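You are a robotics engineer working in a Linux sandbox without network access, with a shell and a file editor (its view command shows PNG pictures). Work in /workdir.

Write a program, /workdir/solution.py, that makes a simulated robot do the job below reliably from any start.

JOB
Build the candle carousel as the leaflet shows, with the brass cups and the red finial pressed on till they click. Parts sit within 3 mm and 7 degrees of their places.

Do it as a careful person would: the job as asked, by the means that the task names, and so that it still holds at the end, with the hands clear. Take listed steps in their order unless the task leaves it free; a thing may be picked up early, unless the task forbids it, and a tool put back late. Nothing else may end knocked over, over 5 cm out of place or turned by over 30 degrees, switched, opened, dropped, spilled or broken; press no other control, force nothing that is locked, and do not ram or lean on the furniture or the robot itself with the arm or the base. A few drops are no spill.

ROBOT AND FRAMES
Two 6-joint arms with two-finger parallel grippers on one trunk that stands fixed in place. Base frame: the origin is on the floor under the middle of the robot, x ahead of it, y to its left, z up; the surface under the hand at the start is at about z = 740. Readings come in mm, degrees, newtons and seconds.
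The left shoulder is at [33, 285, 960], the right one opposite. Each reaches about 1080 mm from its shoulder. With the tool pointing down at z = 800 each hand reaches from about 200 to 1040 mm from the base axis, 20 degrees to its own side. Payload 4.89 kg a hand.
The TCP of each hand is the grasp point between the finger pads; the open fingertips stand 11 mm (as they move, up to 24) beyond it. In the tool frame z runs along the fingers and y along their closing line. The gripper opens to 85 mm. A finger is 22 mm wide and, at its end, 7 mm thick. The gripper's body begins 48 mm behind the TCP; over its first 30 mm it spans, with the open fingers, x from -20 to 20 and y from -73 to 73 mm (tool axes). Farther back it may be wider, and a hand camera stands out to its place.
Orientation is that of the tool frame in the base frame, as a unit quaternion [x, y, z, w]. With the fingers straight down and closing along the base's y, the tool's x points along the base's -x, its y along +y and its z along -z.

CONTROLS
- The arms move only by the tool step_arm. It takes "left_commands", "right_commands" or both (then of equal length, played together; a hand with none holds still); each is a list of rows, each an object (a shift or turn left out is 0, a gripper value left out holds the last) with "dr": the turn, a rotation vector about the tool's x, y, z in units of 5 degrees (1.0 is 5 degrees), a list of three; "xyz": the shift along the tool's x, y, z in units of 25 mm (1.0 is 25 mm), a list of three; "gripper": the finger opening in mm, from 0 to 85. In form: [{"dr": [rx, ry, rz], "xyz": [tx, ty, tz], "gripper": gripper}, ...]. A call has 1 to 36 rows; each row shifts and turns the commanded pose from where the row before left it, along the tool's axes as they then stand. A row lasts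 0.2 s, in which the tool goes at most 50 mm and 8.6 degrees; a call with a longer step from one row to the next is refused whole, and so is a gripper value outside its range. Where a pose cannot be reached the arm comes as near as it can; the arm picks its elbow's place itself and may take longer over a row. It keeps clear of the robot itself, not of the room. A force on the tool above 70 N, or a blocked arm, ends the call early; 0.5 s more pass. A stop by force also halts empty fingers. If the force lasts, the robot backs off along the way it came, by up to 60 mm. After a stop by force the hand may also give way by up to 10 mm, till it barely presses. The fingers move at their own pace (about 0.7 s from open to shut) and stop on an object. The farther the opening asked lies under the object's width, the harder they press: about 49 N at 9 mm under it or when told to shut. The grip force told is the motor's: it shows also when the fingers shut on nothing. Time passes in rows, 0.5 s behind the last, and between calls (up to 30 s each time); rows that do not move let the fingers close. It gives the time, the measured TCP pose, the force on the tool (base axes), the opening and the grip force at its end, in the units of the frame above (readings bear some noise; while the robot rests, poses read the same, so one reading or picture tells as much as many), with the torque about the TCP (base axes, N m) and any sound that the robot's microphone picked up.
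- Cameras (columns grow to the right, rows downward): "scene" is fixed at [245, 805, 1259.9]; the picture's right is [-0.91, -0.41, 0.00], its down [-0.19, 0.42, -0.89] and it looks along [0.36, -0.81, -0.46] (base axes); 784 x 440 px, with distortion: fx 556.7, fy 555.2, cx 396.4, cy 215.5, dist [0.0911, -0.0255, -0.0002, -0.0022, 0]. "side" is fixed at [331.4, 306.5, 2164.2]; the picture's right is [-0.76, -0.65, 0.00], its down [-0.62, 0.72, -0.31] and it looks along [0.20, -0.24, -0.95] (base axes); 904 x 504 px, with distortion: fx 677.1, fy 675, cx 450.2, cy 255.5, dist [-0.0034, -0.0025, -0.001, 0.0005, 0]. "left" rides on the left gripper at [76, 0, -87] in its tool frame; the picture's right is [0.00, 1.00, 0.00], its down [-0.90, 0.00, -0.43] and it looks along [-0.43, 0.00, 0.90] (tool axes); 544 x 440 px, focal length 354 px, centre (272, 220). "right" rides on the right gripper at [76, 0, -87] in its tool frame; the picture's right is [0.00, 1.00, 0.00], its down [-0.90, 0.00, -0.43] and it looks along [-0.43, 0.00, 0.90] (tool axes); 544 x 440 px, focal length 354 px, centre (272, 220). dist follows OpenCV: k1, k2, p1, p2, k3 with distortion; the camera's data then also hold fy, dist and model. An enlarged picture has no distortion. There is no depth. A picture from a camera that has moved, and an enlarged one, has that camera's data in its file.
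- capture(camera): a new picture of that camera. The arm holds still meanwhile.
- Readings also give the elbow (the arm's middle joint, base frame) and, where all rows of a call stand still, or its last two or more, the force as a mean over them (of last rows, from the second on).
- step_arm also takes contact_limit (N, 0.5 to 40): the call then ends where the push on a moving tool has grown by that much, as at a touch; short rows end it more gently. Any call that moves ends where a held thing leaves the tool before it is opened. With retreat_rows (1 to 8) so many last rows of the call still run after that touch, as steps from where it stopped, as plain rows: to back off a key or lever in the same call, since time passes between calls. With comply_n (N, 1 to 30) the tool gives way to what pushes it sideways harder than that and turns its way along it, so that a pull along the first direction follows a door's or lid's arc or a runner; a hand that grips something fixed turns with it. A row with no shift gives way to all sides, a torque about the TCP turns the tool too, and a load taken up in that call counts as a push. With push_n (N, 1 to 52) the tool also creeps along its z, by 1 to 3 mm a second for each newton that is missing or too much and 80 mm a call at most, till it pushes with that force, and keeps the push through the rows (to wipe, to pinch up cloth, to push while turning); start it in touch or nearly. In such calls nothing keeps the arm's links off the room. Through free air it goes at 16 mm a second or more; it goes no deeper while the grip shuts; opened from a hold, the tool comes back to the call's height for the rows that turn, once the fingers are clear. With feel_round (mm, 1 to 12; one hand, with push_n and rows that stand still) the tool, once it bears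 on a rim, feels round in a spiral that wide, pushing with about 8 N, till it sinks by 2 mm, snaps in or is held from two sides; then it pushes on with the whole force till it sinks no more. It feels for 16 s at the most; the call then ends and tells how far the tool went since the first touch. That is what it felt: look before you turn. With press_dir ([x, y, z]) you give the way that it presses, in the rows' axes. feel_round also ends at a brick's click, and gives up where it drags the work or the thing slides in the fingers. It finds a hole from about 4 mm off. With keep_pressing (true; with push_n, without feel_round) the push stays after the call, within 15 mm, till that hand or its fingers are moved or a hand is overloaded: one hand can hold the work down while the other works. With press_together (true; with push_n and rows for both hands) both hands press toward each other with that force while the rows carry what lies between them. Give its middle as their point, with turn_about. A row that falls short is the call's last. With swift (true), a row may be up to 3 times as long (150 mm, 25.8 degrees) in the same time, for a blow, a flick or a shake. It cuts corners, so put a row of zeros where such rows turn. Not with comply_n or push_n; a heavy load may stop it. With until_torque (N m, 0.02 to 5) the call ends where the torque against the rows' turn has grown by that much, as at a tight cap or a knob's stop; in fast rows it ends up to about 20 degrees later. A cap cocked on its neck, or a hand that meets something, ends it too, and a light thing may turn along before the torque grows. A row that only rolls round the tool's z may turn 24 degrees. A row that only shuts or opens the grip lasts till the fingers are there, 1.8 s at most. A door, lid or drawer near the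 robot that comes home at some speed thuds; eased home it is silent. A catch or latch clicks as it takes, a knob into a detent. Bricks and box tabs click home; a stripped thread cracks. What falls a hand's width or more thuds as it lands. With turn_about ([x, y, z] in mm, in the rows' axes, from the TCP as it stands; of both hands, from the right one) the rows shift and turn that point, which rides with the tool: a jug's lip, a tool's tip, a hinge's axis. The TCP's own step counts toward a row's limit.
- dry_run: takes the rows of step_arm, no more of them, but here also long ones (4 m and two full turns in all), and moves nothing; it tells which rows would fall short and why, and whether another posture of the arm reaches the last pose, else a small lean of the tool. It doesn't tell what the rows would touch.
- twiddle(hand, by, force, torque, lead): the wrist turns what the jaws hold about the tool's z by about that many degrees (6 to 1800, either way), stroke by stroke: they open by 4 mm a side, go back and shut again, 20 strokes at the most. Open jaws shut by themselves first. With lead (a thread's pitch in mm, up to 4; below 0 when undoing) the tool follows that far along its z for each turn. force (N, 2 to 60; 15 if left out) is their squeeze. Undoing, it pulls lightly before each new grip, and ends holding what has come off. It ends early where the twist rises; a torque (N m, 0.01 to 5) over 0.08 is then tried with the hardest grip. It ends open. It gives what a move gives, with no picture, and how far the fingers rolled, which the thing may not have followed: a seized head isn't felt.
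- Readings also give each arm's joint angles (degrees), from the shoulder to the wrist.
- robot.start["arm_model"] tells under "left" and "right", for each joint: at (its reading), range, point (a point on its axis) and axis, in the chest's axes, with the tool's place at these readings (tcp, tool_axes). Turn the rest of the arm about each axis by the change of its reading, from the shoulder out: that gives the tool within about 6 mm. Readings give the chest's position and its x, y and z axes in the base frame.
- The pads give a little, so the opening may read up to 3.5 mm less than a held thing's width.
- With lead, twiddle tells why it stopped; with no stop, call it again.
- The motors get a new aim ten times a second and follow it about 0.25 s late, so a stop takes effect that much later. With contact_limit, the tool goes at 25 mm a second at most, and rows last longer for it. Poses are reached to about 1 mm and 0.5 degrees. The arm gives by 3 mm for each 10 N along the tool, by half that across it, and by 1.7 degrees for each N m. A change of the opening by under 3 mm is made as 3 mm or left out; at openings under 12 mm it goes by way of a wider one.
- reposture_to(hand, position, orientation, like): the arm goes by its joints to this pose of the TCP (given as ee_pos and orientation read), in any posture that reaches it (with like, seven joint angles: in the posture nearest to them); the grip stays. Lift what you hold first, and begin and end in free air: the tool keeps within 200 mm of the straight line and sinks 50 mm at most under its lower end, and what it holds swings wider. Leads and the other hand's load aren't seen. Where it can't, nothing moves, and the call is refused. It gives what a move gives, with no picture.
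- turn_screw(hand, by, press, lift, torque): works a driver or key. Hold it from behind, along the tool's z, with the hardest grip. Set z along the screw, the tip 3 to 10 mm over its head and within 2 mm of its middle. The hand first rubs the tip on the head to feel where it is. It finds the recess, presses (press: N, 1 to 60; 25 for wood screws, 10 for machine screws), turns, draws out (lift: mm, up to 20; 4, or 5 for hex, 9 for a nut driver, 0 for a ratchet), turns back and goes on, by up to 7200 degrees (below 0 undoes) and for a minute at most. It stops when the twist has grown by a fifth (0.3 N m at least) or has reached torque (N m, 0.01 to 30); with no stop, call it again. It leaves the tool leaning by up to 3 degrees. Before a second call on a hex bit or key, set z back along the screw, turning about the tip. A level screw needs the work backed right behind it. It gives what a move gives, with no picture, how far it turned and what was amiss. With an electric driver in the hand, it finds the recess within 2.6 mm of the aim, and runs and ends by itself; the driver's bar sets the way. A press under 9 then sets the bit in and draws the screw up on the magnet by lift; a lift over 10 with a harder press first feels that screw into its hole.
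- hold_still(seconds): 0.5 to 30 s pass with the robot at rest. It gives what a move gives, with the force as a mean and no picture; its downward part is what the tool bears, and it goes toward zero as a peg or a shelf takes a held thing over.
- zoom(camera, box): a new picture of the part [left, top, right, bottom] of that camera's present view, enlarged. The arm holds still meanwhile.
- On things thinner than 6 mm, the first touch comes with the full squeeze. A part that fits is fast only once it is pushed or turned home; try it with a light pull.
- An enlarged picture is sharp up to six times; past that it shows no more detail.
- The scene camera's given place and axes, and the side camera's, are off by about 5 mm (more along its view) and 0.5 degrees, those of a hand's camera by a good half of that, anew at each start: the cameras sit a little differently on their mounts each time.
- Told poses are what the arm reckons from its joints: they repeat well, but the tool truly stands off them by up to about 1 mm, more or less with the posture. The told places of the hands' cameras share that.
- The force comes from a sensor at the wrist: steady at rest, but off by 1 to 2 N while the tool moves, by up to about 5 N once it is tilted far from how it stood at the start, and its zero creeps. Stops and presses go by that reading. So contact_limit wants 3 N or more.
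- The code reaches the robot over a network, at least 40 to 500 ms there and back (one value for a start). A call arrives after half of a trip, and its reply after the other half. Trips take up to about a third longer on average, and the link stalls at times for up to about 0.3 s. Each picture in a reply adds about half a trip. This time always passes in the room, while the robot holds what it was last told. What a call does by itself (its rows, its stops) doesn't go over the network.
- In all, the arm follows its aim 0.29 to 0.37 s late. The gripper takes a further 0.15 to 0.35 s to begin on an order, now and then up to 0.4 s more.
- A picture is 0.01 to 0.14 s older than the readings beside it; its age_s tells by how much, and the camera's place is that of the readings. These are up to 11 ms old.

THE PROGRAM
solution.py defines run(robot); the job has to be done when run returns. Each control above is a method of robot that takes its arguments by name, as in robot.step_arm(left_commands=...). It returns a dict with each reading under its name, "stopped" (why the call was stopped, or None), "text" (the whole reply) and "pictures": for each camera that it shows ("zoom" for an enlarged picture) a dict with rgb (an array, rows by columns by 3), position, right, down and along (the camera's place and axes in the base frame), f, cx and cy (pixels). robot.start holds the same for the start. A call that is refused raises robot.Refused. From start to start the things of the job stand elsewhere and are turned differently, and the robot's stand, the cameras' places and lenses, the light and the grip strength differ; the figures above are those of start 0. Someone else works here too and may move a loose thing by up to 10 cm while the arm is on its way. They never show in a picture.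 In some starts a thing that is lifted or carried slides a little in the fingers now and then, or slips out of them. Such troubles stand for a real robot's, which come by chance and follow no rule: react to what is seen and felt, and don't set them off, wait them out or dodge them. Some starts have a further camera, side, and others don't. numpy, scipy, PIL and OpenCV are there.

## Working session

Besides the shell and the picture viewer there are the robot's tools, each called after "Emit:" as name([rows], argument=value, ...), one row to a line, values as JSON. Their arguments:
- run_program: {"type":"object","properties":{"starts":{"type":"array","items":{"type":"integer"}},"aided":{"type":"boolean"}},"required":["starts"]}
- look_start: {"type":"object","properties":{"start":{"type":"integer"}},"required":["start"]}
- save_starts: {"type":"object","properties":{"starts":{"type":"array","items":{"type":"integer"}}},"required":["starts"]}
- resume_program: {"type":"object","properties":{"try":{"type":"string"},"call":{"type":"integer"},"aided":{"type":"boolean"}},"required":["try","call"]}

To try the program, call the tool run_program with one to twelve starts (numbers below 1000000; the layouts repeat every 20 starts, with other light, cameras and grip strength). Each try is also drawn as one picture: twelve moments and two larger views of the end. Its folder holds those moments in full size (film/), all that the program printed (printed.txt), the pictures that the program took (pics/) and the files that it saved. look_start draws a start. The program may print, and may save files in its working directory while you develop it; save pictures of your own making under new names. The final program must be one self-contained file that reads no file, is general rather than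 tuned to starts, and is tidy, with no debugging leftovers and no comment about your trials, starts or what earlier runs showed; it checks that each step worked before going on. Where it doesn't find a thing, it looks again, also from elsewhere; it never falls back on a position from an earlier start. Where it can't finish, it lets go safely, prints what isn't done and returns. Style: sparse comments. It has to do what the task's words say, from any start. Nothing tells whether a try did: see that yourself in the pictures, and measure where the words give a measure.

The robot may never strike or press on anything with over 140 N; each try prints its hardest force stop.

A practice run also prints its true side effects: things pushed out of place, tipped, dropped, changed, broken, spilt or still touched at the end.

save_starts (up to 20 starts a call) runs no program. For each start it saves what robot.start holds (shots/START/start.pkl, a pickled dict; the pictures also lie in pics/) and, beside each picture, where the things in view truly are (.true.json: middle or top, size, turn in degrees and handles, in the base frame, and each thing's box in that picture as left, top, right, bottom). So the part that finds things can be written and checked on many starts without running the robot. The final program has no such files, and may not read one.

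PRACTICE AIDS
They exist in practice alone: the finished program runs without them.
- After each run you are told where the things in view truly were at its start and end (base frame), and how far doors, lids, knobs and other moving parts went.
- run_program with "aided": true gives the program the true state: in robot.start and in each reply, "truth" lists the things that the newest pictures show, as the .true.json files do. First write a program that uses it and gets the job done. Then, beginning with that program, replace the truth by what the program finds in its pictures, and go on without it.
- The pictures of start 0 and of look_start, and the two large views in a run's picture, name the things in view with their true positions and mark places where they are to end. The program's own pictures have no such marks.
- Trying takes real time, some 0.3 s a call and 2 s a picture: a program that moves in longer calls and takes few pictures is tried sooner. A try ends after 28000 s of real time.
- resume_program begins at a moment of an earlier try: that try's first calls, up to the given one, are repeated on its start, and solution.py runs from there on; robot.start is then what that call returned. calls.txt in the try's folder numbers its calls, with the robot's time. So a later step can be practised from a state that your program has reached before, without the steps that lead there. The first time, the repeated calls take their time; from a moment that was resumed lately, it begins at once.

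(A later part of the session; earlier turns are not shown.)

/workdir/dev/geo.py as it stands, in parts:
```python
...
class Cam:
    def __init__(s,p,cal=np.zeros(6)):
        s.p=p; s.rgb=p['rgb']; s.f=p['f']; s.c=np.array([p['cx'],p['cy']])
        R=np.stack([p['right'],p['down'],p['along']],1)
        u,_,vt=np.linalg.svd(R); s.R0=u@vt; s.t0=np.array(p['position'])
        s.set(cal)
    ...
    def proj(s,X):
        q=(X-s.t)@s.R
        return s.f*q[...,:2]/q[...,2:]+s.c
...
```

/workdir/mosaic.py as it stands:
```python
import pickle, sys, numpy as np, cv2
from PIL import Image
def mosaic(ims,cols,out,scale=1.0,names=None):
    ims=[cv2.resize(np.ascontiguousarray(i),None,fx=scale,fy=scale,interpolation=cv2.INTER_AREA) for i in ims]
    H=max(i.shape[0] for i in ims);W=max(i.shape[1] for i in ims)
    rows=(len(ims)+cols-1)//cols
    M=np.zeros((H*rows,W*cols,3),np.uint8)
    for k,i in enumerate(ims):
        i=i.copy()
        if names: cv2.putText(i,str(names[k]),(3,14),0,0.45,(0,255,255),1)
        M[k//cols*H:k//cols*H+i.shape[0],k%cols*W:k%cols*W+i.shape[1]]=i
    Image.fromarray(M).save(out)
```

View /workdir/v/a.png

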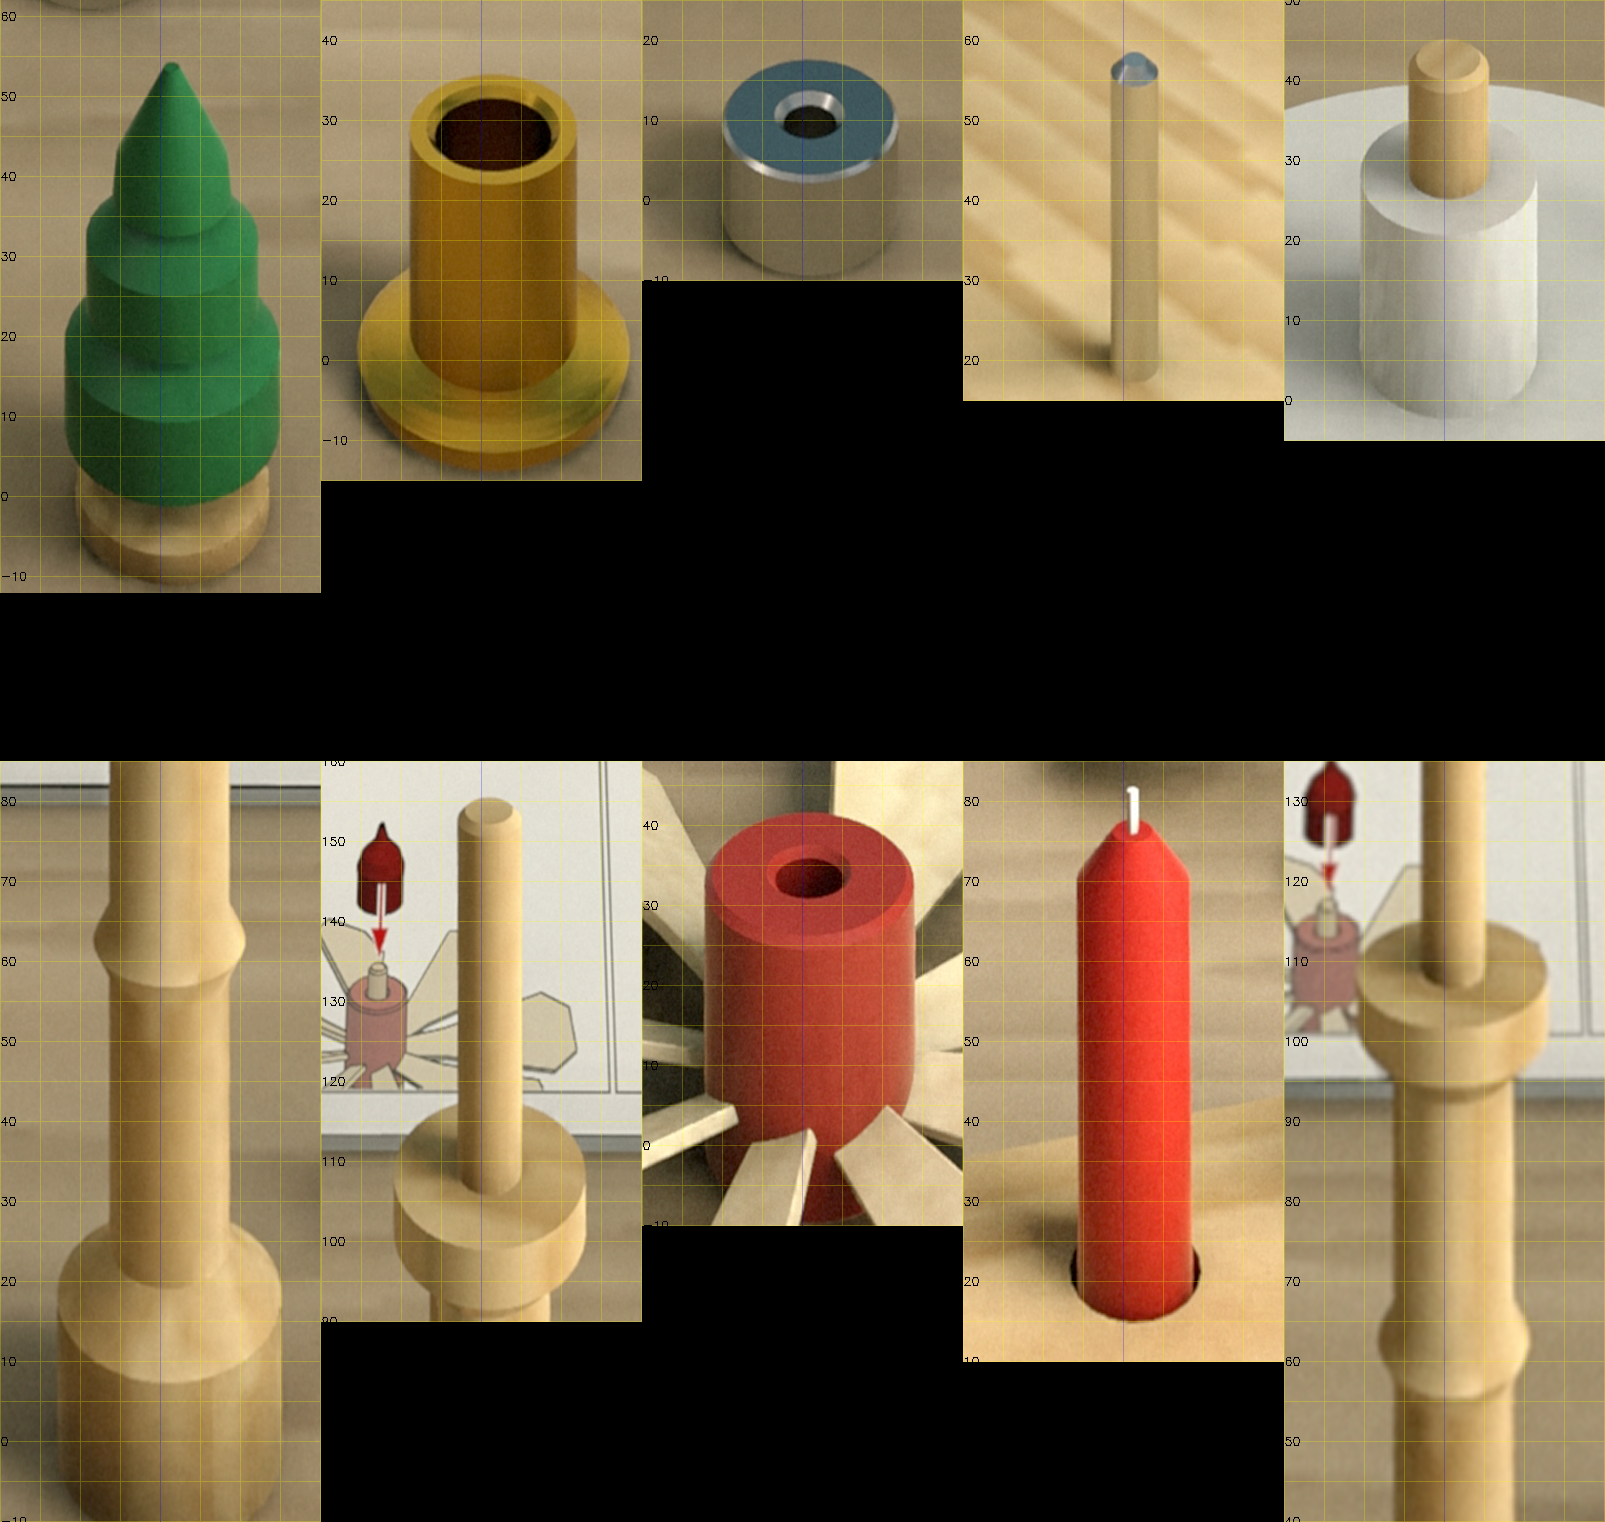

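```bash
cd /workdir/dev; cat > c4.py <<'E'
from geo import *
L=pickle.load(open('../runs/003_start0/log.pkl','rb'))
cal=np.array([-0.006,1.826,1.71,0.011,0.335,-0.219])
def plane(k,O,ex,ey,w,h,res,cal=cal):
    c=Cam(L[k],cal)
    a=np.arange(-w*res,w*res+1)/res; b=np.arange(-h*res,h*res+1)/res
    P=np.array(O)+a[None,:,None]*np.array(ex)-b[:,None,None]*np.array(ey)
    uv=(c.proj(P)-.5).astype(np.float32)
    im=cv2.remap(c.rgb,uv[...,0],uv[...,1],cv2.INTER_CUBIC)
    im=(255*(im/255.)**0.7).astype(np.uint8); o=im.copy(); st=5 if res>=8 else 10
    for v in range(-200,201,st):
        col=(255,255,0) if v else (0,0,255)
        cv2.line(o,(0,int((h-v)*res)),(3000,int((h-v)*res)),col,1); cv2.line(o,(int((w+v)*res),0),(int((w+v)*res),3000),col,1)
    return (0.75*im+.25*o).astype(np.uint8)
a=np.radians(75); 
ims=[plane('finial_top',(847.5,226.7,749),(0,-1,0),(1,0,0),25,20,16),
plane('fan_top',(793,-309,750),(np.sin(a),-np.cos(a),0),(np.cos(a),np.sin(a),0),100,100,4,np.zeros(6))]
c=Cam(L['base_side'],cal); ims.append(cv2.resize(c.rgb[::-1,::-1][200:440,40:280],None,fx=3.3,fy=3.3,interpolation=cv2.INTER_CUBIC))
c=Cam(L['turn_side'],cal); ims.append(cv2.resize(c.rgb[::-1,::-1][200:440,60:300],None,fx=3.3,fy=3.3,interpolation=cv2.INTER_CUBIC))
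mosaic(ims,2,'../v/a.png')
E
python3 c4.py
```

```text
(no output)
```

View /workdir/v/a.png

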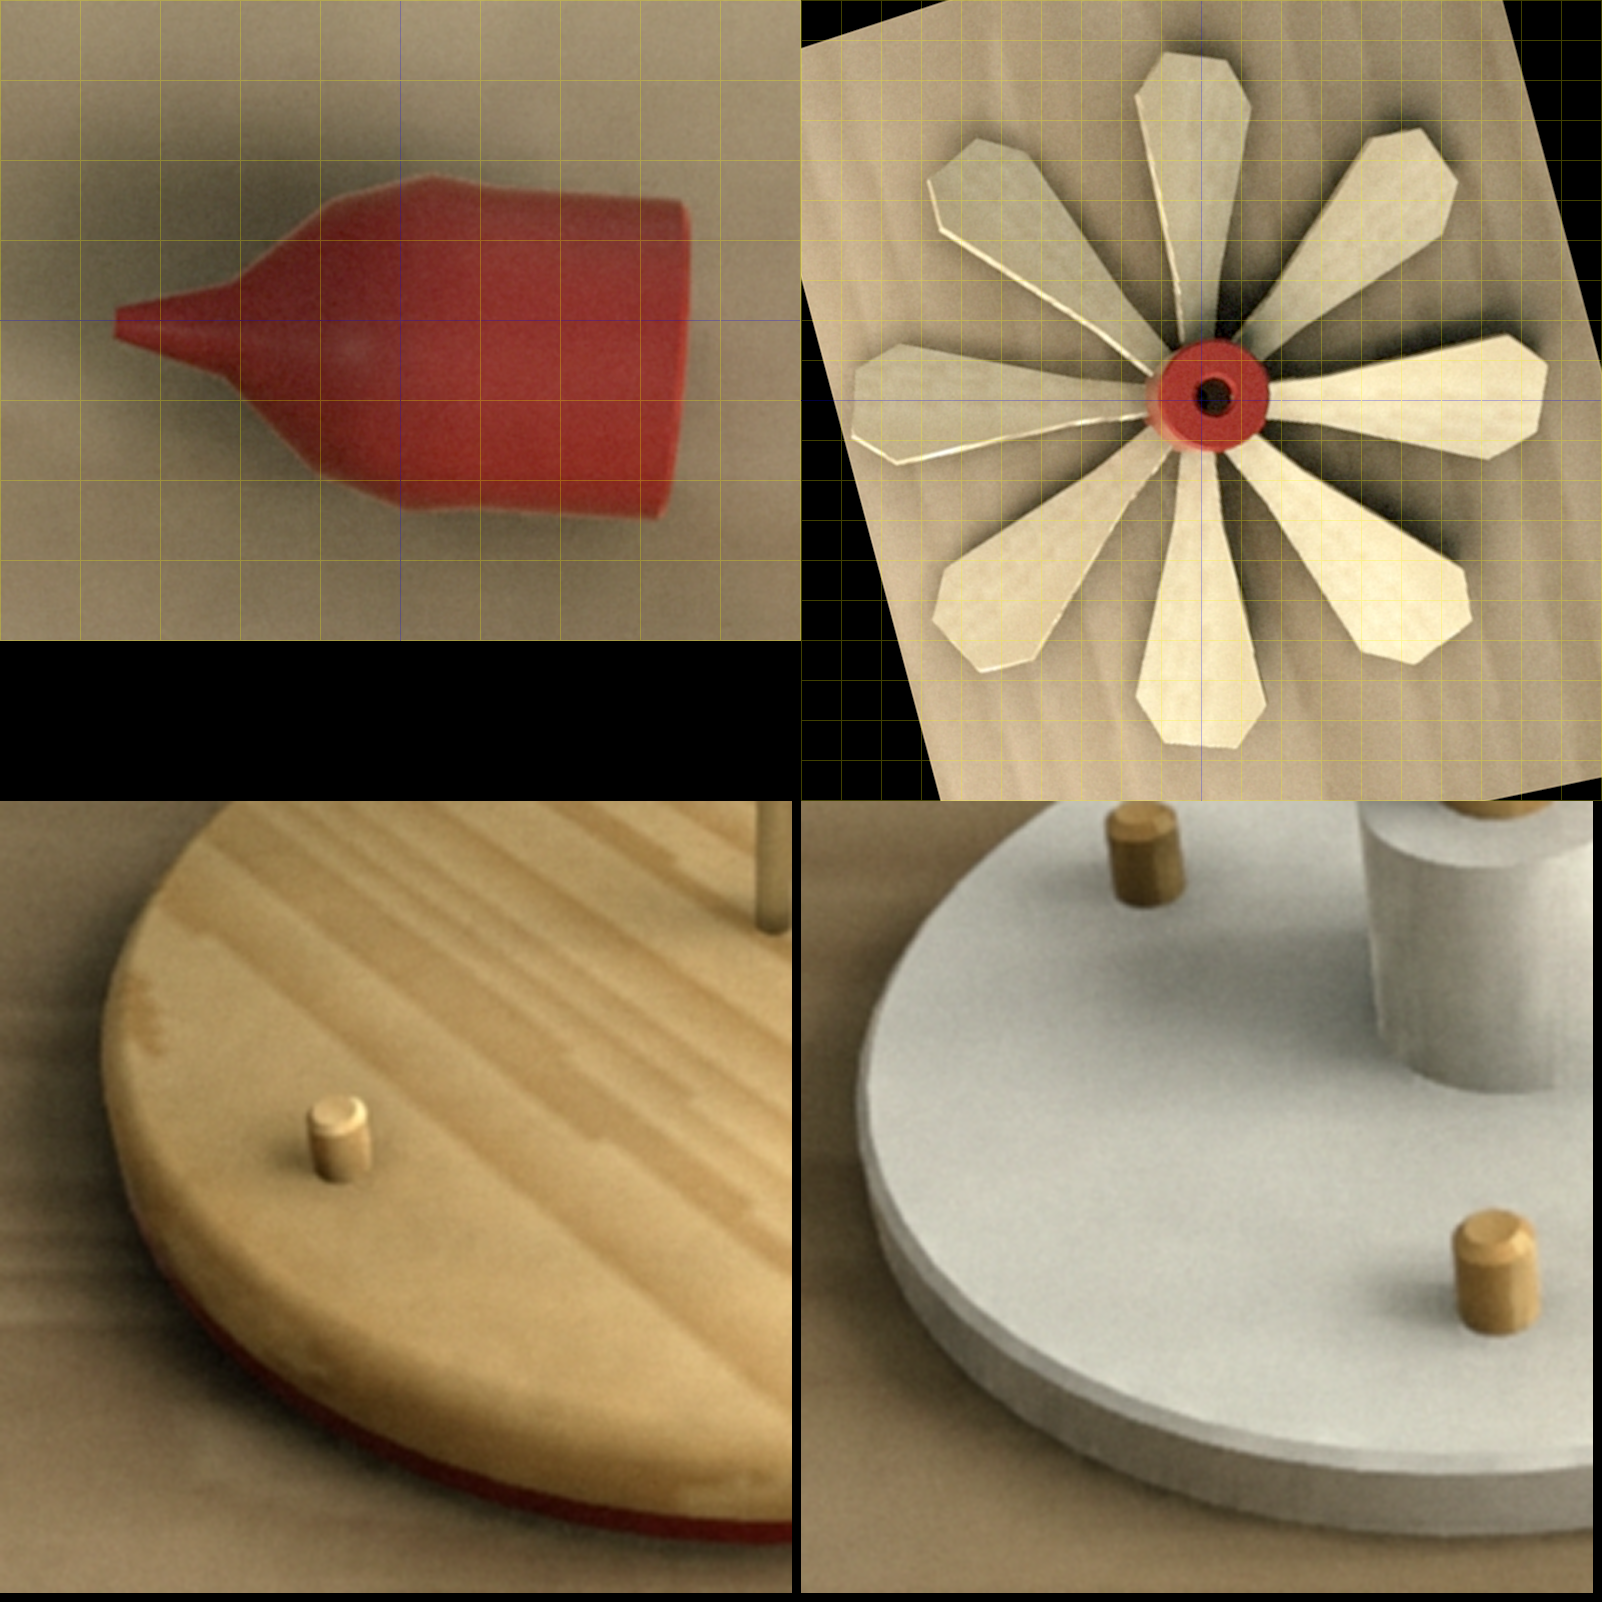

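```bash
mkdir -p /workdir/src; cd /workdir/src; cat > a_head.py <<'E'
"""Builds the candle carousel in the leaflet's order.

Parts are found by fitting the outlines of their shapes to the hand cameras'
pictures. Units are mm, N and degrees; poses are 4 x 4 matrices.
"""
from dataclasses import dataclass, field
from functools import cached_property

import cv2
import numpy as np
from scipy.spatial import ConvexHull
from scipy.spatial.transform import Rotation

UP = np.array([0.0, 0.0, 1.0])


def unit(v):
    return v / np.maximum(np.linalg.norm(v, axis=-1, keepdims=True), 1e-12)


def frame(rotation=np.eye(3), origin=(0, 0, 0)):
    pose = np.eye(4)
    pose[:3, :3], pose[:3, 3] = rotation, origin
    return pose


def shift(x=0.0, y=0.0, z=0.0):
    return frame(origin=(x, y, z))


def turn(x=0.0, y=0.0, z=0.0):
    return frame(Rotation.from_rotvec([x, y, z], degrees=True).as_matrix())


def inverse(pose):
    return frame(pose[:3, :3].T, -pose[:3, :3].T @ pose[:3, 3])


def carry(pose, points):
    return np.asarray(points, float) @ pose[:3, :3].T + pose[:3, 3]


def moved(pose, by):
    return shift(*by) @ pose


def spun(pose, x=0.0, y=0.0, z=0.0):
    """The pose turned about its own origin, by a rotation vector in base axes."""
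    return frame(turn(x, y, z)[:3, :3] @ pose[:3, :3], pose[:3, 3])


def heading(v):
    return float(np.degrees(np.arctan2(v[1], v[0])))


def wrap(angle, period=360.0):
    return (angle + period / 2) % period - period / 2


def angle_between(a, b):
    return float(np.degrees(np.arccos(np.clip(unit(a) @ unit(b), -1, 1))))


def apart(a, b):
    """Level distance between two poses."""
    return float(np.linalg.norm(a[:2, 3] - b[:2, 3]))


E
cat > b_shapes.py <<'E'
# ---------------------------------------------------------------- shapes

class Lathe:
    """A turned solid. Its (r, z) profile runs from the foot outward, up and back in."""

    def __init__(self, colour, profile, at=(0, 0, 0)):
        self.colour, self.at = colour, np.array(at, float)
        self.profile = np.array(profile, float)
        self.run = np.diff(self.profile, axis=0)
        self.normals = unit(self.run[:, ::-1] * [1, -1])
        r, z = self.profile.T
        self.centre = self.at + UP * (z.min() + z.max()) / 2
        self.radius = np.hypot(r.max(), np.ptp(z) / 2)

    @staticmethod
    def sweep(rz, phi):
        rz = np.broadcast_to(rz, (len(phi), 2))
        return np.stack([rz[:, 0] * np.cos(phi), rz[:, 0] * np.sin(phi), rz[:, 1]], 1)

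    def outline(self, eye, step):
        """Rows of point, tangent, outward normal and 1 on a silhouette or 0 on a crease."""
        eye = eye - self.at
        rows = [np.zeros((0, 10))]
        for corner, before, after in zip(self.profile[1:], self.normals, self.normals[1:]):
            if corner[0] < 0.5:
                continue
            count = max(8, int(2 * np.pi * corner[0] / step))
            phi = (np.arange(count) + 0.5) * 2 * np.pi / count
            points = self.sweep(corner, phi)
            faces = [np.sum(self.sweep(n, phi) * (eye - points), 1) > 0 for n in (before, after)]
            rim = faces[0] != faces[1]
            keep = rim | (faces[0] & (before @ after < 0.87))
            rows.append(np.c_[points, self.sweep([1, 0], phi + np.pi / 2),
                              self.sweep(unit(before + after), phi), rim][keep])
        reach, bearing = np.hypot(eye[0], eye[1]), np.arctan2(eye[1], eye[0])
        for start, run, (nr, nz) in zip(self.profile, self.run, self.normals):
            lean = nr * start[0] - nz * (eye[2] - start[1])
            if nr <= 0 or abs(lean) >= nr * reach:
                continue
            count = max(1, round(np.linalg.norm(run) / step))
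            rz = start + run * (np.arange(count)[:, None] + 0.5) / count
            for side in (-1, 1):
                phi = np.full(count, bearing + side * np.arccos(lean / (nr * reach)))
                rows.append(np.c_[self.sweep(rz, phi), self.sweep(unit(run), phi),
                                  self.sweep([nr, nz], phi), np.ones(count)])
        rows = np.concatenate(rows)
        rows[:, :3] += self.at
        return rows

    def surface(self, step):
        """Rows of point and outward normal."""
        rows = []
        for start, run, normal in zip(self.profile, self.run, self.normals):
            count = max(1, round(np.linalg.norm(run) / step))
            for rz in start + run * (np.arange(count)[:, None] + 0.5) / count:
                phi = np.linspace(0, 2 * np.pi, max(4, int(2 * np.pi * rz[0] / step)), False)
                rows.append(np.c_[self.sweep(rz, phi) + self.at, self.sweep(normal, phi)])
        return np.concatenate(rows)

    def hides(self, points, eye):
        p, d = (points - self.at)[:, None], (eye - points)[:, None]
        (r0, z0), (dr, dz) = self.profile[:-1].T, self.run.T
        dz = np.where(dz == 0, 1e-3, dz)
        k, m = r0 * dz + dr * (p[..., 2] - z0), dr * d[..., 2]
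        a = dz ** 2 * np.sum(d[..., :2] ** 2, -1) - m ** 2
        b = dz ** 2 * np.sum((p * d)[..., :2], -1) - k * m
        c = dz ** 2 * np.sum(p[..., :2] ** 2, -1) - k ** 2
        hit = np.zeros(a.shape, bool)
        with np.errstate(invalid="ignore", divide="ignore"):
            root = np.sqrt(b * b - a * c)
            for t in ((-b - root) / a, (-b + root) / a):
                along = (p[..., 2] + t * d[..., 2] - z0) / dz
                hit |= (t > 0) & (t < 1) & (along >= 0) & (along <= 1)
        return hit.any(1)


class Hull:
    """A convex solid given by its corners."""

    def __init__(self, colour, corners):
        self.colour, self.corners = colour, np.array(corners, float)
        hull = ConvexHull(self.corners)
        self.planes, self.triangles = hull.equations, self.corners[hull.simplices]
        self.centre = self.corners.mean(0)
        self.radius = np.linalg.norm(self.corners - self.centre, axis=1).max()
        self.edges = [(*np.delete(self.triangles[i], k, 0), self.planes[i, :3], self.planes[j, :3])
                      for i in range(len(self.planes)) for k, j in enumerate(hull.neighbors[i])
                      if i < j and self.planes[i, :3] @ self.planes[j, :3] < 0.999]

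    def outline(self, eye, step):
        rows = [np.zeros((0, 10))]
        for a, b, before, after in self.edges:
            count = round(np.linalg.norm(b - a) / step)
            faces = before @ (eye - a) > 0, after @ (eye - a) > 0
            if count and any(faces):
                points = a + (b - a) * (np.arange(count)[:, None] + 0.5) / count
                rest = np.r_[unit(b - a), unit(before + after), faces[0] != faces[1]]
                rows.append(np.c_[points, np.tile(rest, (count, 1))])
        return np.concatenate(rows)

    def surface(self, step):
        rows = [np.zeros((0, 6))]
        for (a, b, c), plane in zip(self.triangles, self.planes):
            index = np.arange(round(np.linalg.norm(np.cross(b - a, c - a)) / 2 / step ** 2)) + 1
            u, v = np.sqrt(index * 0.7549 % 1)[:, None], (index * 0.5698 % 1)[:, None]
            rows.append(np.c_[a + u * (b - a + v * (c - b)), np.tile(plane[:3], (len(index), 1))])
        return np.concatenate(rows)

    def hides(self, points, eye):
        height = points @ self.planes[:, :3].T + self.planes[:, 3]
        rate = (eye - points) @ self.planes[:, :3].T
        t = -height / np.where(rate == 0, 1e-12, rate)
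        return np.where(rate < 0, t, 0).max(1) < np.where(rate < 0, 1, t).min(1)


def box(colour, xs, ys, zs):
    return Hull(colour, [(x, y, z) for x in xs for y in ys for z in zs])


def hidden(points, eye, bodies):
    """Which points the eye can't see for the bodies, each a (solids, pose)."""
    covered = np.zeros(len(points), bool)
    for solids, pose in bodies:
        back = inverse(pose)
        local, source = carry(back, points), carry(back, eye)
        rays = unit(local - source)
        for solid in solids:
            near = np.linalg.norm(np.cross(rays, solid.centre - source), axis=1) < solid.radius
            near &= ~covered
            if near.any():
                covered[near] = solid.hides(local[near], source)
    return covered


E
cat > d_vision.py <<'E'
# ---------------------------------------------------------------- vision

CAMERA_ON_TOOL = frame(np.array([[0, 1, 0], [-0.90298, 0, -0.42969], [-0.42969, 0, 0.90298]]).T,
                       (76.3, 0, -87.5))
FOCAL, WIDTH, HEIGHT = 354.0, 544, 440
EDGE_CONTRAST = 0.03


def camera_pose(picture):
    u, _, vt = np.linalg.svd(np.stack([picture[k] for k in ("right", "down", "along")], 1))
    return frame(u @ vt, picture["position"])


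def finger_reach(gap):
    """How far the fingertips stand beyond the TCP."""
    return 24.3 - 13.3 * (gap / 85) ** 2.5


def finger_solids(gap):
    tip, half = finger_reach(gap), gap / 2
    solids = []
    for s in (-1, 1):
        solids.append(Hull("black", [(x, s * (half + y), tip + z) for x in (-11.5, 11.5)
                                     for y, z in ((0, 0.5), (9, 0.5), (21, -38), (0, -38))]))
        solids.append(Hull("black", [(x, s * y, z) for x in (-21, 21) for y, z in (
            (half - 1, tip - 38), (half + 24, tip - 36), (76, -60), (76, -100), (2, -100))]))
    return solids


class View:
    """One picture of a hand's camera; mount is the camera's true pose in its told one."""

    def __init__(self, picture, mount, gap, hand=None):
        self.rgb, self.hand, self.gap = picture["rgb"], hand, gap
        self.f, self.middle = picture["f"], np.array([picture["cx"], picture["cy"]]) - 0.5
        self.told = camera_pose(picture)
        self.tool = self.told @ inverse(CAMERA_ON_TOOL)
        self.pose = self.told @ mount
        self.gripper = (finger_solids(gap), self.tool)

    @property
    def eye(self):
        return self.pose[:3, 3]

    def pixels(self, points, pose=None):
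        q = carry(inverse(self.pose) if pose is None else pose, points)
        return self.f * q[..., :2] / np.maximum(q[..., 2:], 1.0) + self.middle

    def inside(self, uv, margin=3):
        return np.all((uv > margin) & (uv < np.array(self.rgb.shape[1::-1]) - 1 - margin), -1)

    def scale(self, point):
        """Pixels to the millimetre at that point."""
        return self.f / max(carry(inverse(self.pose), point)[2], 1.0)

    def sample(self, image, uv):
        uv = np.asarray(uv, np.float32)
        return cv2.remap(image, uv[..., 0], uv[..., 1], cv2.INTER_LINEAR,
                         borderMode=cv2.BORDER_REPLICATE)

    @cached_property
    def opponent(self):
        """Brightness and two stressed colour differences."""
        mix = np.array([[1 / 3, 1 / 3, 1 / 3], [1.3, -1.3, 0], [0.6, 0.6, -1.2]], np.float32)
        return cv2.GaussianBlur(self.rgb.astype(np.float32) @ mix.T, (0, 0), 0.9)

    def edge_maps(self, shrink):
        """Edge strength, 0 to 1, for eight directions of the normal."""
        image = cv2.resize(self.opponent, None, fx=1 / shrink, fy=1 / shrink,
                           interpolation=cv2.INTER_AREA)
        level = cv2.GaussianBlur(image[..., 0], (0, 0), 2)[..., None] + 25
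        gx, gy = (cv2.Scharr(image, -1, *order) / (32 * level) for order in ((1, 0), (0, 1)))
        across = [np.linalg.norm(gx * np.cos(a) + gy * np.sin(a), axis=2).astype(np.float32)
                  for a in np.arange(8) * np.pi / 8]
        maps = [np.maximum(across[k] - across[k - 4], 0) ** 2 for k in range(8)]
        return [cv2.GaussianBlur(m / (m + (1.3 * EDGE_CONTRAST) ** 2), (0, 0), 0.7) for m in maps]

    def trace(self, solids, pose, others=(), spacing=5.0):
        """The visible edges of a body: its own points, their pixels, normals and rim flags."""
        eye = carry(inverse(pose), self.eye)
        step = spacing / self.scale(carry(pose, solids[0].centre))
        rows = np.concatenate([solid.outline(eye, step) for solid in solids])
        rows = rows[self.inside(self.pixels(carry(pose, rows[:, :3])))]
        lifted = carry(pose, rows[:, :3] + 0.1 * rows[:, 6:9])
        rows = rows[~hidden(lifted, self.eye, [(solids, pose), self.gripper, *others])]
        uv = self.pixels(carry(pose, rows[:, :3]))
        along = unit(self.pixels(carry(pose, rows[:, :3] + 0.01 * rows[:, 3:6])) - uv)
        return rows[:, :3], uv, along[:, ::-1] * [1, -1], rows[:, 9] > 0

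    def nearest_edges(self, uv, normals, reach):
        """For each pixel, the offset along its normal of the best edge, and its strength."""
        steps = np.arange(-int(2 * reach) - 3, int(2 * reach) + 4) / 2
        line = uv[:, None] + normals[:, None] * steps[:, None]
        side = (normals[:, ::-1] * [1.5, -1.5])[:, None]
        colours = sum(self.sample(self.opponent, line + k * side) for k in (-1, 0, 1)) / 3
        slope = np.linalg.norm(colours[:, 2:] - colours[:, :-2], axis=2)
        slope /= colours[..., 0].mean(1, keepdims=True) + 25
        before, here, after, steps = slope[:, :-2], slope[:, 1:-1], slope[:, 2:], steps[2:-2]
        strength = here ** 2 / (here ** 2 + EDGE_CONTRAST ** 2) * ((here >= before) & (here > after))
        best = np.arange(len(uv)), np.argmax(strength * np.exp(-(steps / reach) ** 2), 1)
        bend = np.minimum(before - 2 * here + after, -1e-9)[best]
        return steps[best[1]] + np.clip((before - after)[best] / bend, -1, 1) / 4, strength[best]

    def best_shift(self, uv, normals, rim, reach):
        """The shift in pixels that lays an outline best on the picture's edges."""
        shrink = 2 if reach > 12 else 1
        scores = shift_scores(self.edge_maps(shrink), (uv + 0.5) / shrink - 0.5, normals, rim,
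                              int(np.ceil(reach / shrink)))
        peak = np.unravel_index(scores.argmax(), scores.shape)
        return (np.array(peak[::-1]) - len(scores) // 2) * shrink


def shift_scores(maps, uv, normals, rim, reach):
    scores = np.zeros((2 * reach + 1, 2 * reach + 1), np.float32)
    bins = np.round(np.arctan2(normals[:, 1], normals[:, 0]) * 8 / np.pi).astype(int) % 8
    weights = np.where(rim, 1.0, 0.6)
    height, width = maps[0].shape
    for (u, v), k, weight in zip(np.round(uv).astype(int) - reach, bins, weights):
        left, top = max(u, 0), max(v, 0)
        right, bottom = min(u + 2 * reach + 1, width), min(v + 2 * reach + 1, height)
        if left < right and top < bottom:
            scores[top - v:bottom - v, left - u:right - u] += weight * maps[k][top:bottom, left:right]
    return scores / max(weights.sum(), 1)


@dataclass
class Fit:
    x: np.ndarray
    spread: np.ndarray
    support: float
    count: int


def fit_edges(scene, x, prior, reaches=(6, 4, 2.5, 2)):
    """Refines parameters x; scene(x) lists (view, solids, pose, other bodies)."""
    x, weight = np.array(x, float), 1 / np.array(prior, float) ** 2
    for reach in reaches:
        items = scene(x)
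        traces = [view.trace(solids, pose, others) for view, solids, pose, others in items]
        points, uv, normals, rim = zip(*traces)
        if sum(map(len, points)) < 12:
            return Fit(x, np.array(prior, float), 0.0, 0)
        found = [item[0].nearest_edges(a, b, reach) for item, a, b in zip(items, uv, normals) if len(a)]
        offsets, strength = (np.concatenate(column) for column in zip(*found))
        uv, normals, rim = (np.concatenate(column) for column in (uv, normals, rim))
        slopes = []
        for nudge in np.eye(len(x)) * 0.02:
            nudged = [view.pixels(carry(pose, p)) for (view, _, pose, _), p in zip(scene(x + nudge), points)]
            slopes.append(np.sum((np.concatenate(nudged) - uv) * normals, 1) / 0.02)
        slopes, change = np.array(slopes), np.zeros(len(x))
        kind = np.where(rim, 1.0, 0.6)
        for _ in range(8):
            miss = offsets - change @ slopes
            trust = 0.25 * kind * strength / (1 + (miss / (0.35 * reach)) ** 2) ** 2
            normal = (slopes * trust) @ slopes.T + np.diag(weight)
            change = np.linalg.solve(normal, (slopes * trust) @ offsets - weight * x)
        x = x + change
    support = np.sum(kind * strength * (np.abs(miss) < 1.5)) / kind.sum()
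    return Fit(x, np.sqrt(np.diag(np.linalg.inv(normal))), float(support), len(miss))


def fit_body(views, solids, posed, prior, search, others=()):
    """Fits posed(x) to the views, first trying shifts of up to search mm in the first."""
    x, view = np.zeros(len(prior)), views[0]
    points, uv, normals, rim = view.trace(solids, posed(x), others)
    if search and len(points) >= 12:
        reach = min(search * view.scale(carry(posed(x), points.mean(0))), 160)
        wanted = view.best_shift(uv, normals, rim, reach)
        slopes = np.array([(view.pixels(carry(posed(nudge), points)) - uv).ravel() / 0.02
                           for nudge in np.eye(len(x)) * 0.02])
        x = np.linalg.solve(slopes @ slopes.T / len(points) + np.diag(4 / np.square(prior)),
                            slopes @ np.tile(wanted, len(points)) / len(points))
    return fit_edges(lambda x: [(v, solids, posed(x), others) for v in views], x, prior)


E
cd ../dev; cat > prof.py <<'E'
import pickle,sys
sys.path.insert(0,'/workdir')
from mosaic import mosaic
for f in ('a_head','b_shapes','d_vision'): exec(open(f'/workdir/src/{f}.py').read())
np.set_printoptions(suppress=True,precision=2,linewidth=170)
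L=pickle.load(open('../runs/003_start0/log.pkl','rb'))
M=frame(Rotation.from_rotvec(np.array([0.011,0.335,-0.219])/100).as_matrix(),(-0.006,1.826,1.71))
def V(k): return View(L[k],M if not k.startswith(('fan','candle','block')) else np.eye(4),85)
def draw(v,solids,pose,others=()):
    im=cv2.resize(v.rgb,None,fx=2,fy=2,interpolation=cv2.INTER_CUBIC)
    im=(255*(im/255.)**0.75).astype(np.uint8)
    p,uv,n,rim=v.trace(solids,pose,others)
    for a,r in zip(uv,rim): cv2.circle(im,tuple(np.round(a*2+.5).astype(int)),1,(0,255,255) if r else (255,0,255),-1)
    lo=np.maximum(uv.min(0)*2-20,0).astype(int); hi=(uv.max(0)*2+20).astype(int)
    im=im[lo[1]:hi[1],lo[0]:hi[0]][::-1,::-1]; s=min(1,520/max(im.shape[:2]))
    return cv2.resize(np.ascontiguousarray(im),None,fx=s,fy=s,interpolation=cv2.INTER_AREA)
def peg(r,h,at,c=1): return Lathe('pine',[(0,0),(r,0),(r,h-c),(r-c,h),(0,h)],at)
def ring(R,a0): return [(R*np.cos(np.radians(a0+120*k)),R*np.sin(np.radians(a0+120*k))) for k in range(3)]
def blades(pitch,zc,w,rw,wt,R):
    return [Hull('ply',carry(turn(z=45*k)@shift(z=zc)@turn(x=pitch),[(x,s*y,z) for x,y in((13,3.5),(rw,w),(R,wt)) for s in(-1,1) for z in(-1,1)])) for k in range(8)]
G={
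'tree':(['tree_side','tree_top'],shift(687,315,740),[12,3,13.5,10,20,9.5,24,10.8,34,7.3,38.5,7,44,1,55],
  lambda g:[Lathe('pine',[(0,0),(g[0],0),(g[0],g[1]),(7,6),(7,g[3]),(0,g[3])]),Lathe('green',[(0,g[3]),(g[2],g[3]),(g[2],g[4]),(g[5],g[6]),(g[7],g[6]+1),(g[7],g[8]),(g[9],g[10]),(g[11],g[12]),(g[13],g[14]),(0,g[14])])]),
'cup':(['cup_side','cup_top'],shift(802,91,740),[17,2,10.5,5,30,8.5,7.3,28.8,14],
  lambda g:[Lathe('brass',[(0,0),(g[0],0),(g[0],g[1]),(g[2],g[3]),(g[2],g[4]),(g[5],g[4]),(g[6],g[7]),(g[6],g[8]),(0,g[8])])]),
'bearing':(['bearing_side','bearing_top'],shift(805,328,740),[11,11.4,10.4,12,4.5,3.3,10.8],
  lambda g:[Lathe('steel',[(3.3,0),(g[0],0),(g[0],g[1]),(g[2],g[3]),(g[4],g[3]),(g[5],g[6]),(g[5],0)])]),
'turn':(['hub_side','turn_side','turn_top','hub_top'],shift(498,292,740)@turn(z=153),[52,6,51,7,11,30,5,44,36,3,8,30],
  lambda g:[Lathe('white',[(0,0),(g[0],0),(g[0],g[1]),(g[2],g[3]),(g[4],g[3]),(g[4],g[5]),(0,g[5])]),peg(g[6],g[7]-g[5],(0,0,g[5]))]+[peg(g[9],g[10],(*p,g[3])) for p in ring(g[8],g[11])]),
'base':(['pin_side','base_side','base_top','pin_top','roll900_0','roll900_80','roll900_-80','roll900_160'],shift(523,58,740)@turn(z=44),[103,4,105,7,105,14,103,18,99,20,3,57,1.2,59,84,4,10,90],
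  lambda g:[Lathe('pine',[(0,0),(g[0],0),(g[0],g[1]),(g[2],g[3]),(g[4],g[5]),(g[6],g[7]),(g[8],g[9]),(0,g[9])]),Lathe('steel',[(0,g[9]),(g[10],g[9]),(g[10],g[11]),(g[12],g[13]),(0,g[13])])]+[peg(g[15],g[16],(*p,g[9])) for p in ring(g[14],g[17])]),
'col':(['colbot_side','coltop_side','col_side','coltop_top'],shift(774,147,740),[14,18,7.5,26,58,9.5,64,70,98,12,103,110,4,155],
  lambda g:[Lathe('pine',[(0,0),(g[0],0),(g[0],g[1]),(g[2],g[3]),(g[2],g[4]),(g[5],g[6]),(g[2],g[7]),(g[2],g[8]),(g[9],g[10]),(g[9],g[11]),(g[12],g[11]),(g[12],g[13]-1),(g[12]-1,g[13]),(0,g[13])])]),
'candle':(['candle_side','candle_top','block_side','block_top'],shift(607,-247,746),[7,64,2.5,70,.7,76],
  lambda g:[Lathe('red',[(0,16),(g[0],16),(g[0],g[1]),(g[2],g[3]),(g[4],g[3]),(g[4],g[5]),(0,g[5])])]),
'fan':(['fanhub_side','fanhub_top','fan_side','fan_top'],shift(793,-308,740)@turn(z=75),[13,33,12,34,5.3,4.3,33,28,10,17.5,75,9.5,86],
  lambda g:[Lathe('red',[(4.3,0),(g[0],0),(g[0],g[1]),(g[2],g[3]),(g[4],g[3]),(g[5],g[6]),(g[5],0)])]+blades(*g[7:])),
'finial':(['finial_side','finial_top'],shift(847,228,750)@turn(z=87)@turn(y=88)@shift(z=-17.5),[10,12,10.5,16,8.5,22,3,28,1,35],
  lambda g:[Lathe('red',[(0,12),(4,12),(4,1),(5,0),(g[0],0),(g[0],g[1]),(g[2],g[3]),(g[4],g[5]),(g[6],g[7]),(g[8],g[9]),(0,g[9])])]),
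}
def traceN(v,solids,pose):
    return v.trace(solids,pose,spacing=3)
from scipy.spatial import cKDTree
ims=[]
for name in sys.argv[1:]:
    ks,P0,g0,mk=G[name]; g=np.array(g0,float); vs=[V(k) for k in ks]
    poses=[]
    for v in vs:
        f=fit_body([v],mk(g),lambda x:moved(P0,(x[0],x[1],0)),[3,3],5); poses.append(moved(P0,(*f.x,0)))
    for it,reach in enumerate((7,6,5,4,3,3,2,2)):
        J=[];E=[];W=[]
        for i,v in enumerate(vs):
            p,uv,n,rim=traceN(v,mk(g),poses[i]); off,st=v.nearest_edges(uv,n,reach)
            Ji=np.zeros((len(p),len(g)+2*len(vs)))
            for k in range(len(g)):
                g2=g.copy(); g2[k]+=0.02
                p2,uv2,n2,_=traceN(v,mk(g2),poses[i]); d,j=cKDTree(np.c_[uv2,3*np.abs(n2)]).query(np.c_[uv,3*np.abs(n)])
                s=np.sum((uv2[j]-uv)*n2[j],1)*np.sign(np.sum(n2[j]*n,1))/0.02
                Ji[:,k]=np.where(np.abs(s)<2*v.scale(poses[i][:3,3]),s,0)
            for k in range(2):
                Ji[:,len(g)+2*i+k]=np.sum((v.pixels(carry(moved(poses[i],np.eye(3)[k]*.02),p))-uv)*n,1)/.02
            J.append(Ji);E.append(off);W.append(st)
        J=np.concatenate(J);E=np.concatenate(E);W=np.concatenate(W);d=np.zeros(J.shape[1])
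        pr=np.r_[np.ones(len(g))*3,np.ones(2*len(vs))*.1]
        for _ in range(6):
            w=W/(1+((E-J@d)/(.35*reach))**2)**2
            A=(J.T*w)@J+np.diag(pr); d=np.linalg.solve(A,(J.T*w)@E-pr*np.r_[g-g0,np.zeros(2*len(vs))]*.3)
        g+=d[:len(g)]
        poses=[moved(P,(*d[len(g)+2*i:len(g)+2*i+2],0)) for i,P in enumerate(poses)]
    print(name,'\n ',np.array(g0,float),'\n ',g,'\n ',np.sqrt(np.diag(np.linalg.inv(A)))[:len(g)],'\n ',np.array([P[:2,3]-P0[:2,3] for P in poses]).ravel())
    for i in range(2): ims.append(draw(vs[i],mk(g),poses[i]))
mosaic(ims,4,'../v/a.png')
E
time python3 prof.py tree cup bearing turn base col candle fan finial
```

```text
tree 
  [12.   3.  13.5 10.  20.   9.5 24.  10.8 34.   7.3 38.5  7.  44.   1.  55. ] 
  [12.01  3.33 13.4  10.34 20.26  9.33 24.25 10.73 33.22  7.43 37.2   7.16 42.76  0.97 54.18] 
  [0.03 0.06 0.01 0.06 0.06 0.06 0.07 0.01 0.06 0.03 0.08 0.04 0.13 0.04 0.08] 
  [-0.88 -1.45 -0.49 -1.49]
cup 
  [17.   2.  10.5  5.  30.   8.5  7.3 28.8 14. ] 
  [16.91  3.02 10.43  5.05 29.9   8.31  7.31 28.8  15.08] 
  [0.01 0.05 0.01 0.05 0.04 0.01 0.02 0.05 0.25] 
  [-1.15 -1.48 -0.86 -1.39]
bearing 
  [11.  11.4 10.4 12.   4.5  3.3 10.8] 
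  [10.92 11.77 10.42 12.39  4.33  3.29 11.22] 
  [0.01 0.05 0.01 0.04 0.02 0.02 0.06] 
  [-2.36 -0.92 -1.04 -0.58]
turn 
  [52.  6. 51.  7. 11. 30.  5. 44. 36.  3.  8. 30.] 
  [52.07  5.94 51.01  6.93 11.03 28.95  4.99 42.99 36.03  2.98  7.95 30.03] 
  [0.01 0.04 0.01 0.04 0.01 0.04 0.01 0.04 0.01 0.01 0.03 0.02] 
  [-0.46 -0.59 -0.46 -0.57 -0.69 -0.82 -1.06 -0.89]
base 
  [103.    4.  105.    7.  105.   14.  103.   18.   99.   20.    3.   57.    1.2  59.   84.    4.   10.   90. ] 
  [103.5    4.74 105.01   6.79 105.22  14.32 103.81  16.64 102.37  18.71   2.97  56.53   1.45  58.04  81.99   3.98  11.18  89.45] 
  [0.19 0.13 0.13 0.23 0.07 0.18 0.27 0.41 0.08 0.15 0.01 0.14 0.03 0.14 0.07 0.02 0.06 0.02] 
  [-0.66 -1.38 -0.36 -1.39 -0.6  -1.28 -0.96 -1.43 -0.23 -1.46 -0.4  -1.33 -0.52 -2.03 -0.72 -1.34]
col 
  [ 14.   18.    7.5  26.   58.    9.5  64.   70.   98.   12.  103.  110.    4.  155. ] 
  [ 13.97  19.37   7.48  25.44  58.57   9.46  63.26  67.67  97.34  11.96 102.31 109.27   4.   154.11] 
  [0.02 0.06 0.01 0.08 0.27 0.03 0.06 0.28 0.09 0.01 0.07 0.07 0.01 0.06] 
  [-0.67 -1.1  -0.5  -1.02 -0.53 -1.08 -0.46 -0.99]
candle 
  [ 7.  64.   2.5 70.   0.7 76. ] 
  [ 7.06 63.78  2.62 70.04  0.58 75.26] 
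  [0.01 0.11 0.03 0.09 0.03 0.14] 
  [ 0.39 -1.32 -0.78 -0.96  0.59 -1.12 -0.78 -0.95]
fan 
  [13.  33.  12.  34.   5.3  4.3 33.  28.  10.  17.5 75.   9.5 86. ] 
  [13.15 32.51 12.16 33.59  5.32  4.24 32.53 25.08  8.4  16.07 77.24 10.02 86.15] 
  [0.01 0.04 0.01 0.04 0.02 0.02 0.05 0.07 0.04 0.02 0.08 0.09 0.04] 
  [ 1.07 -0.83 -0.88 -0.56  1.22 -0.65 -0.75 -0.81]
finial 
  [10.  12.  10.5 16.   8.5 22.   3.  28.   1.  35. ] 
  [ 9.92 11.84 10.4  15.9   8.5  21.75  3.27 27.56  0.62 34.84] 
  [0.02 0.38 0.04 0.18 0.09 0.15 0.11 0.17 0.08 0.08] 
  [-1.61 -1.04 -1.13 -0.86]
real	0m22.204s
user	0m25.348s
sys	0m0.352s
```

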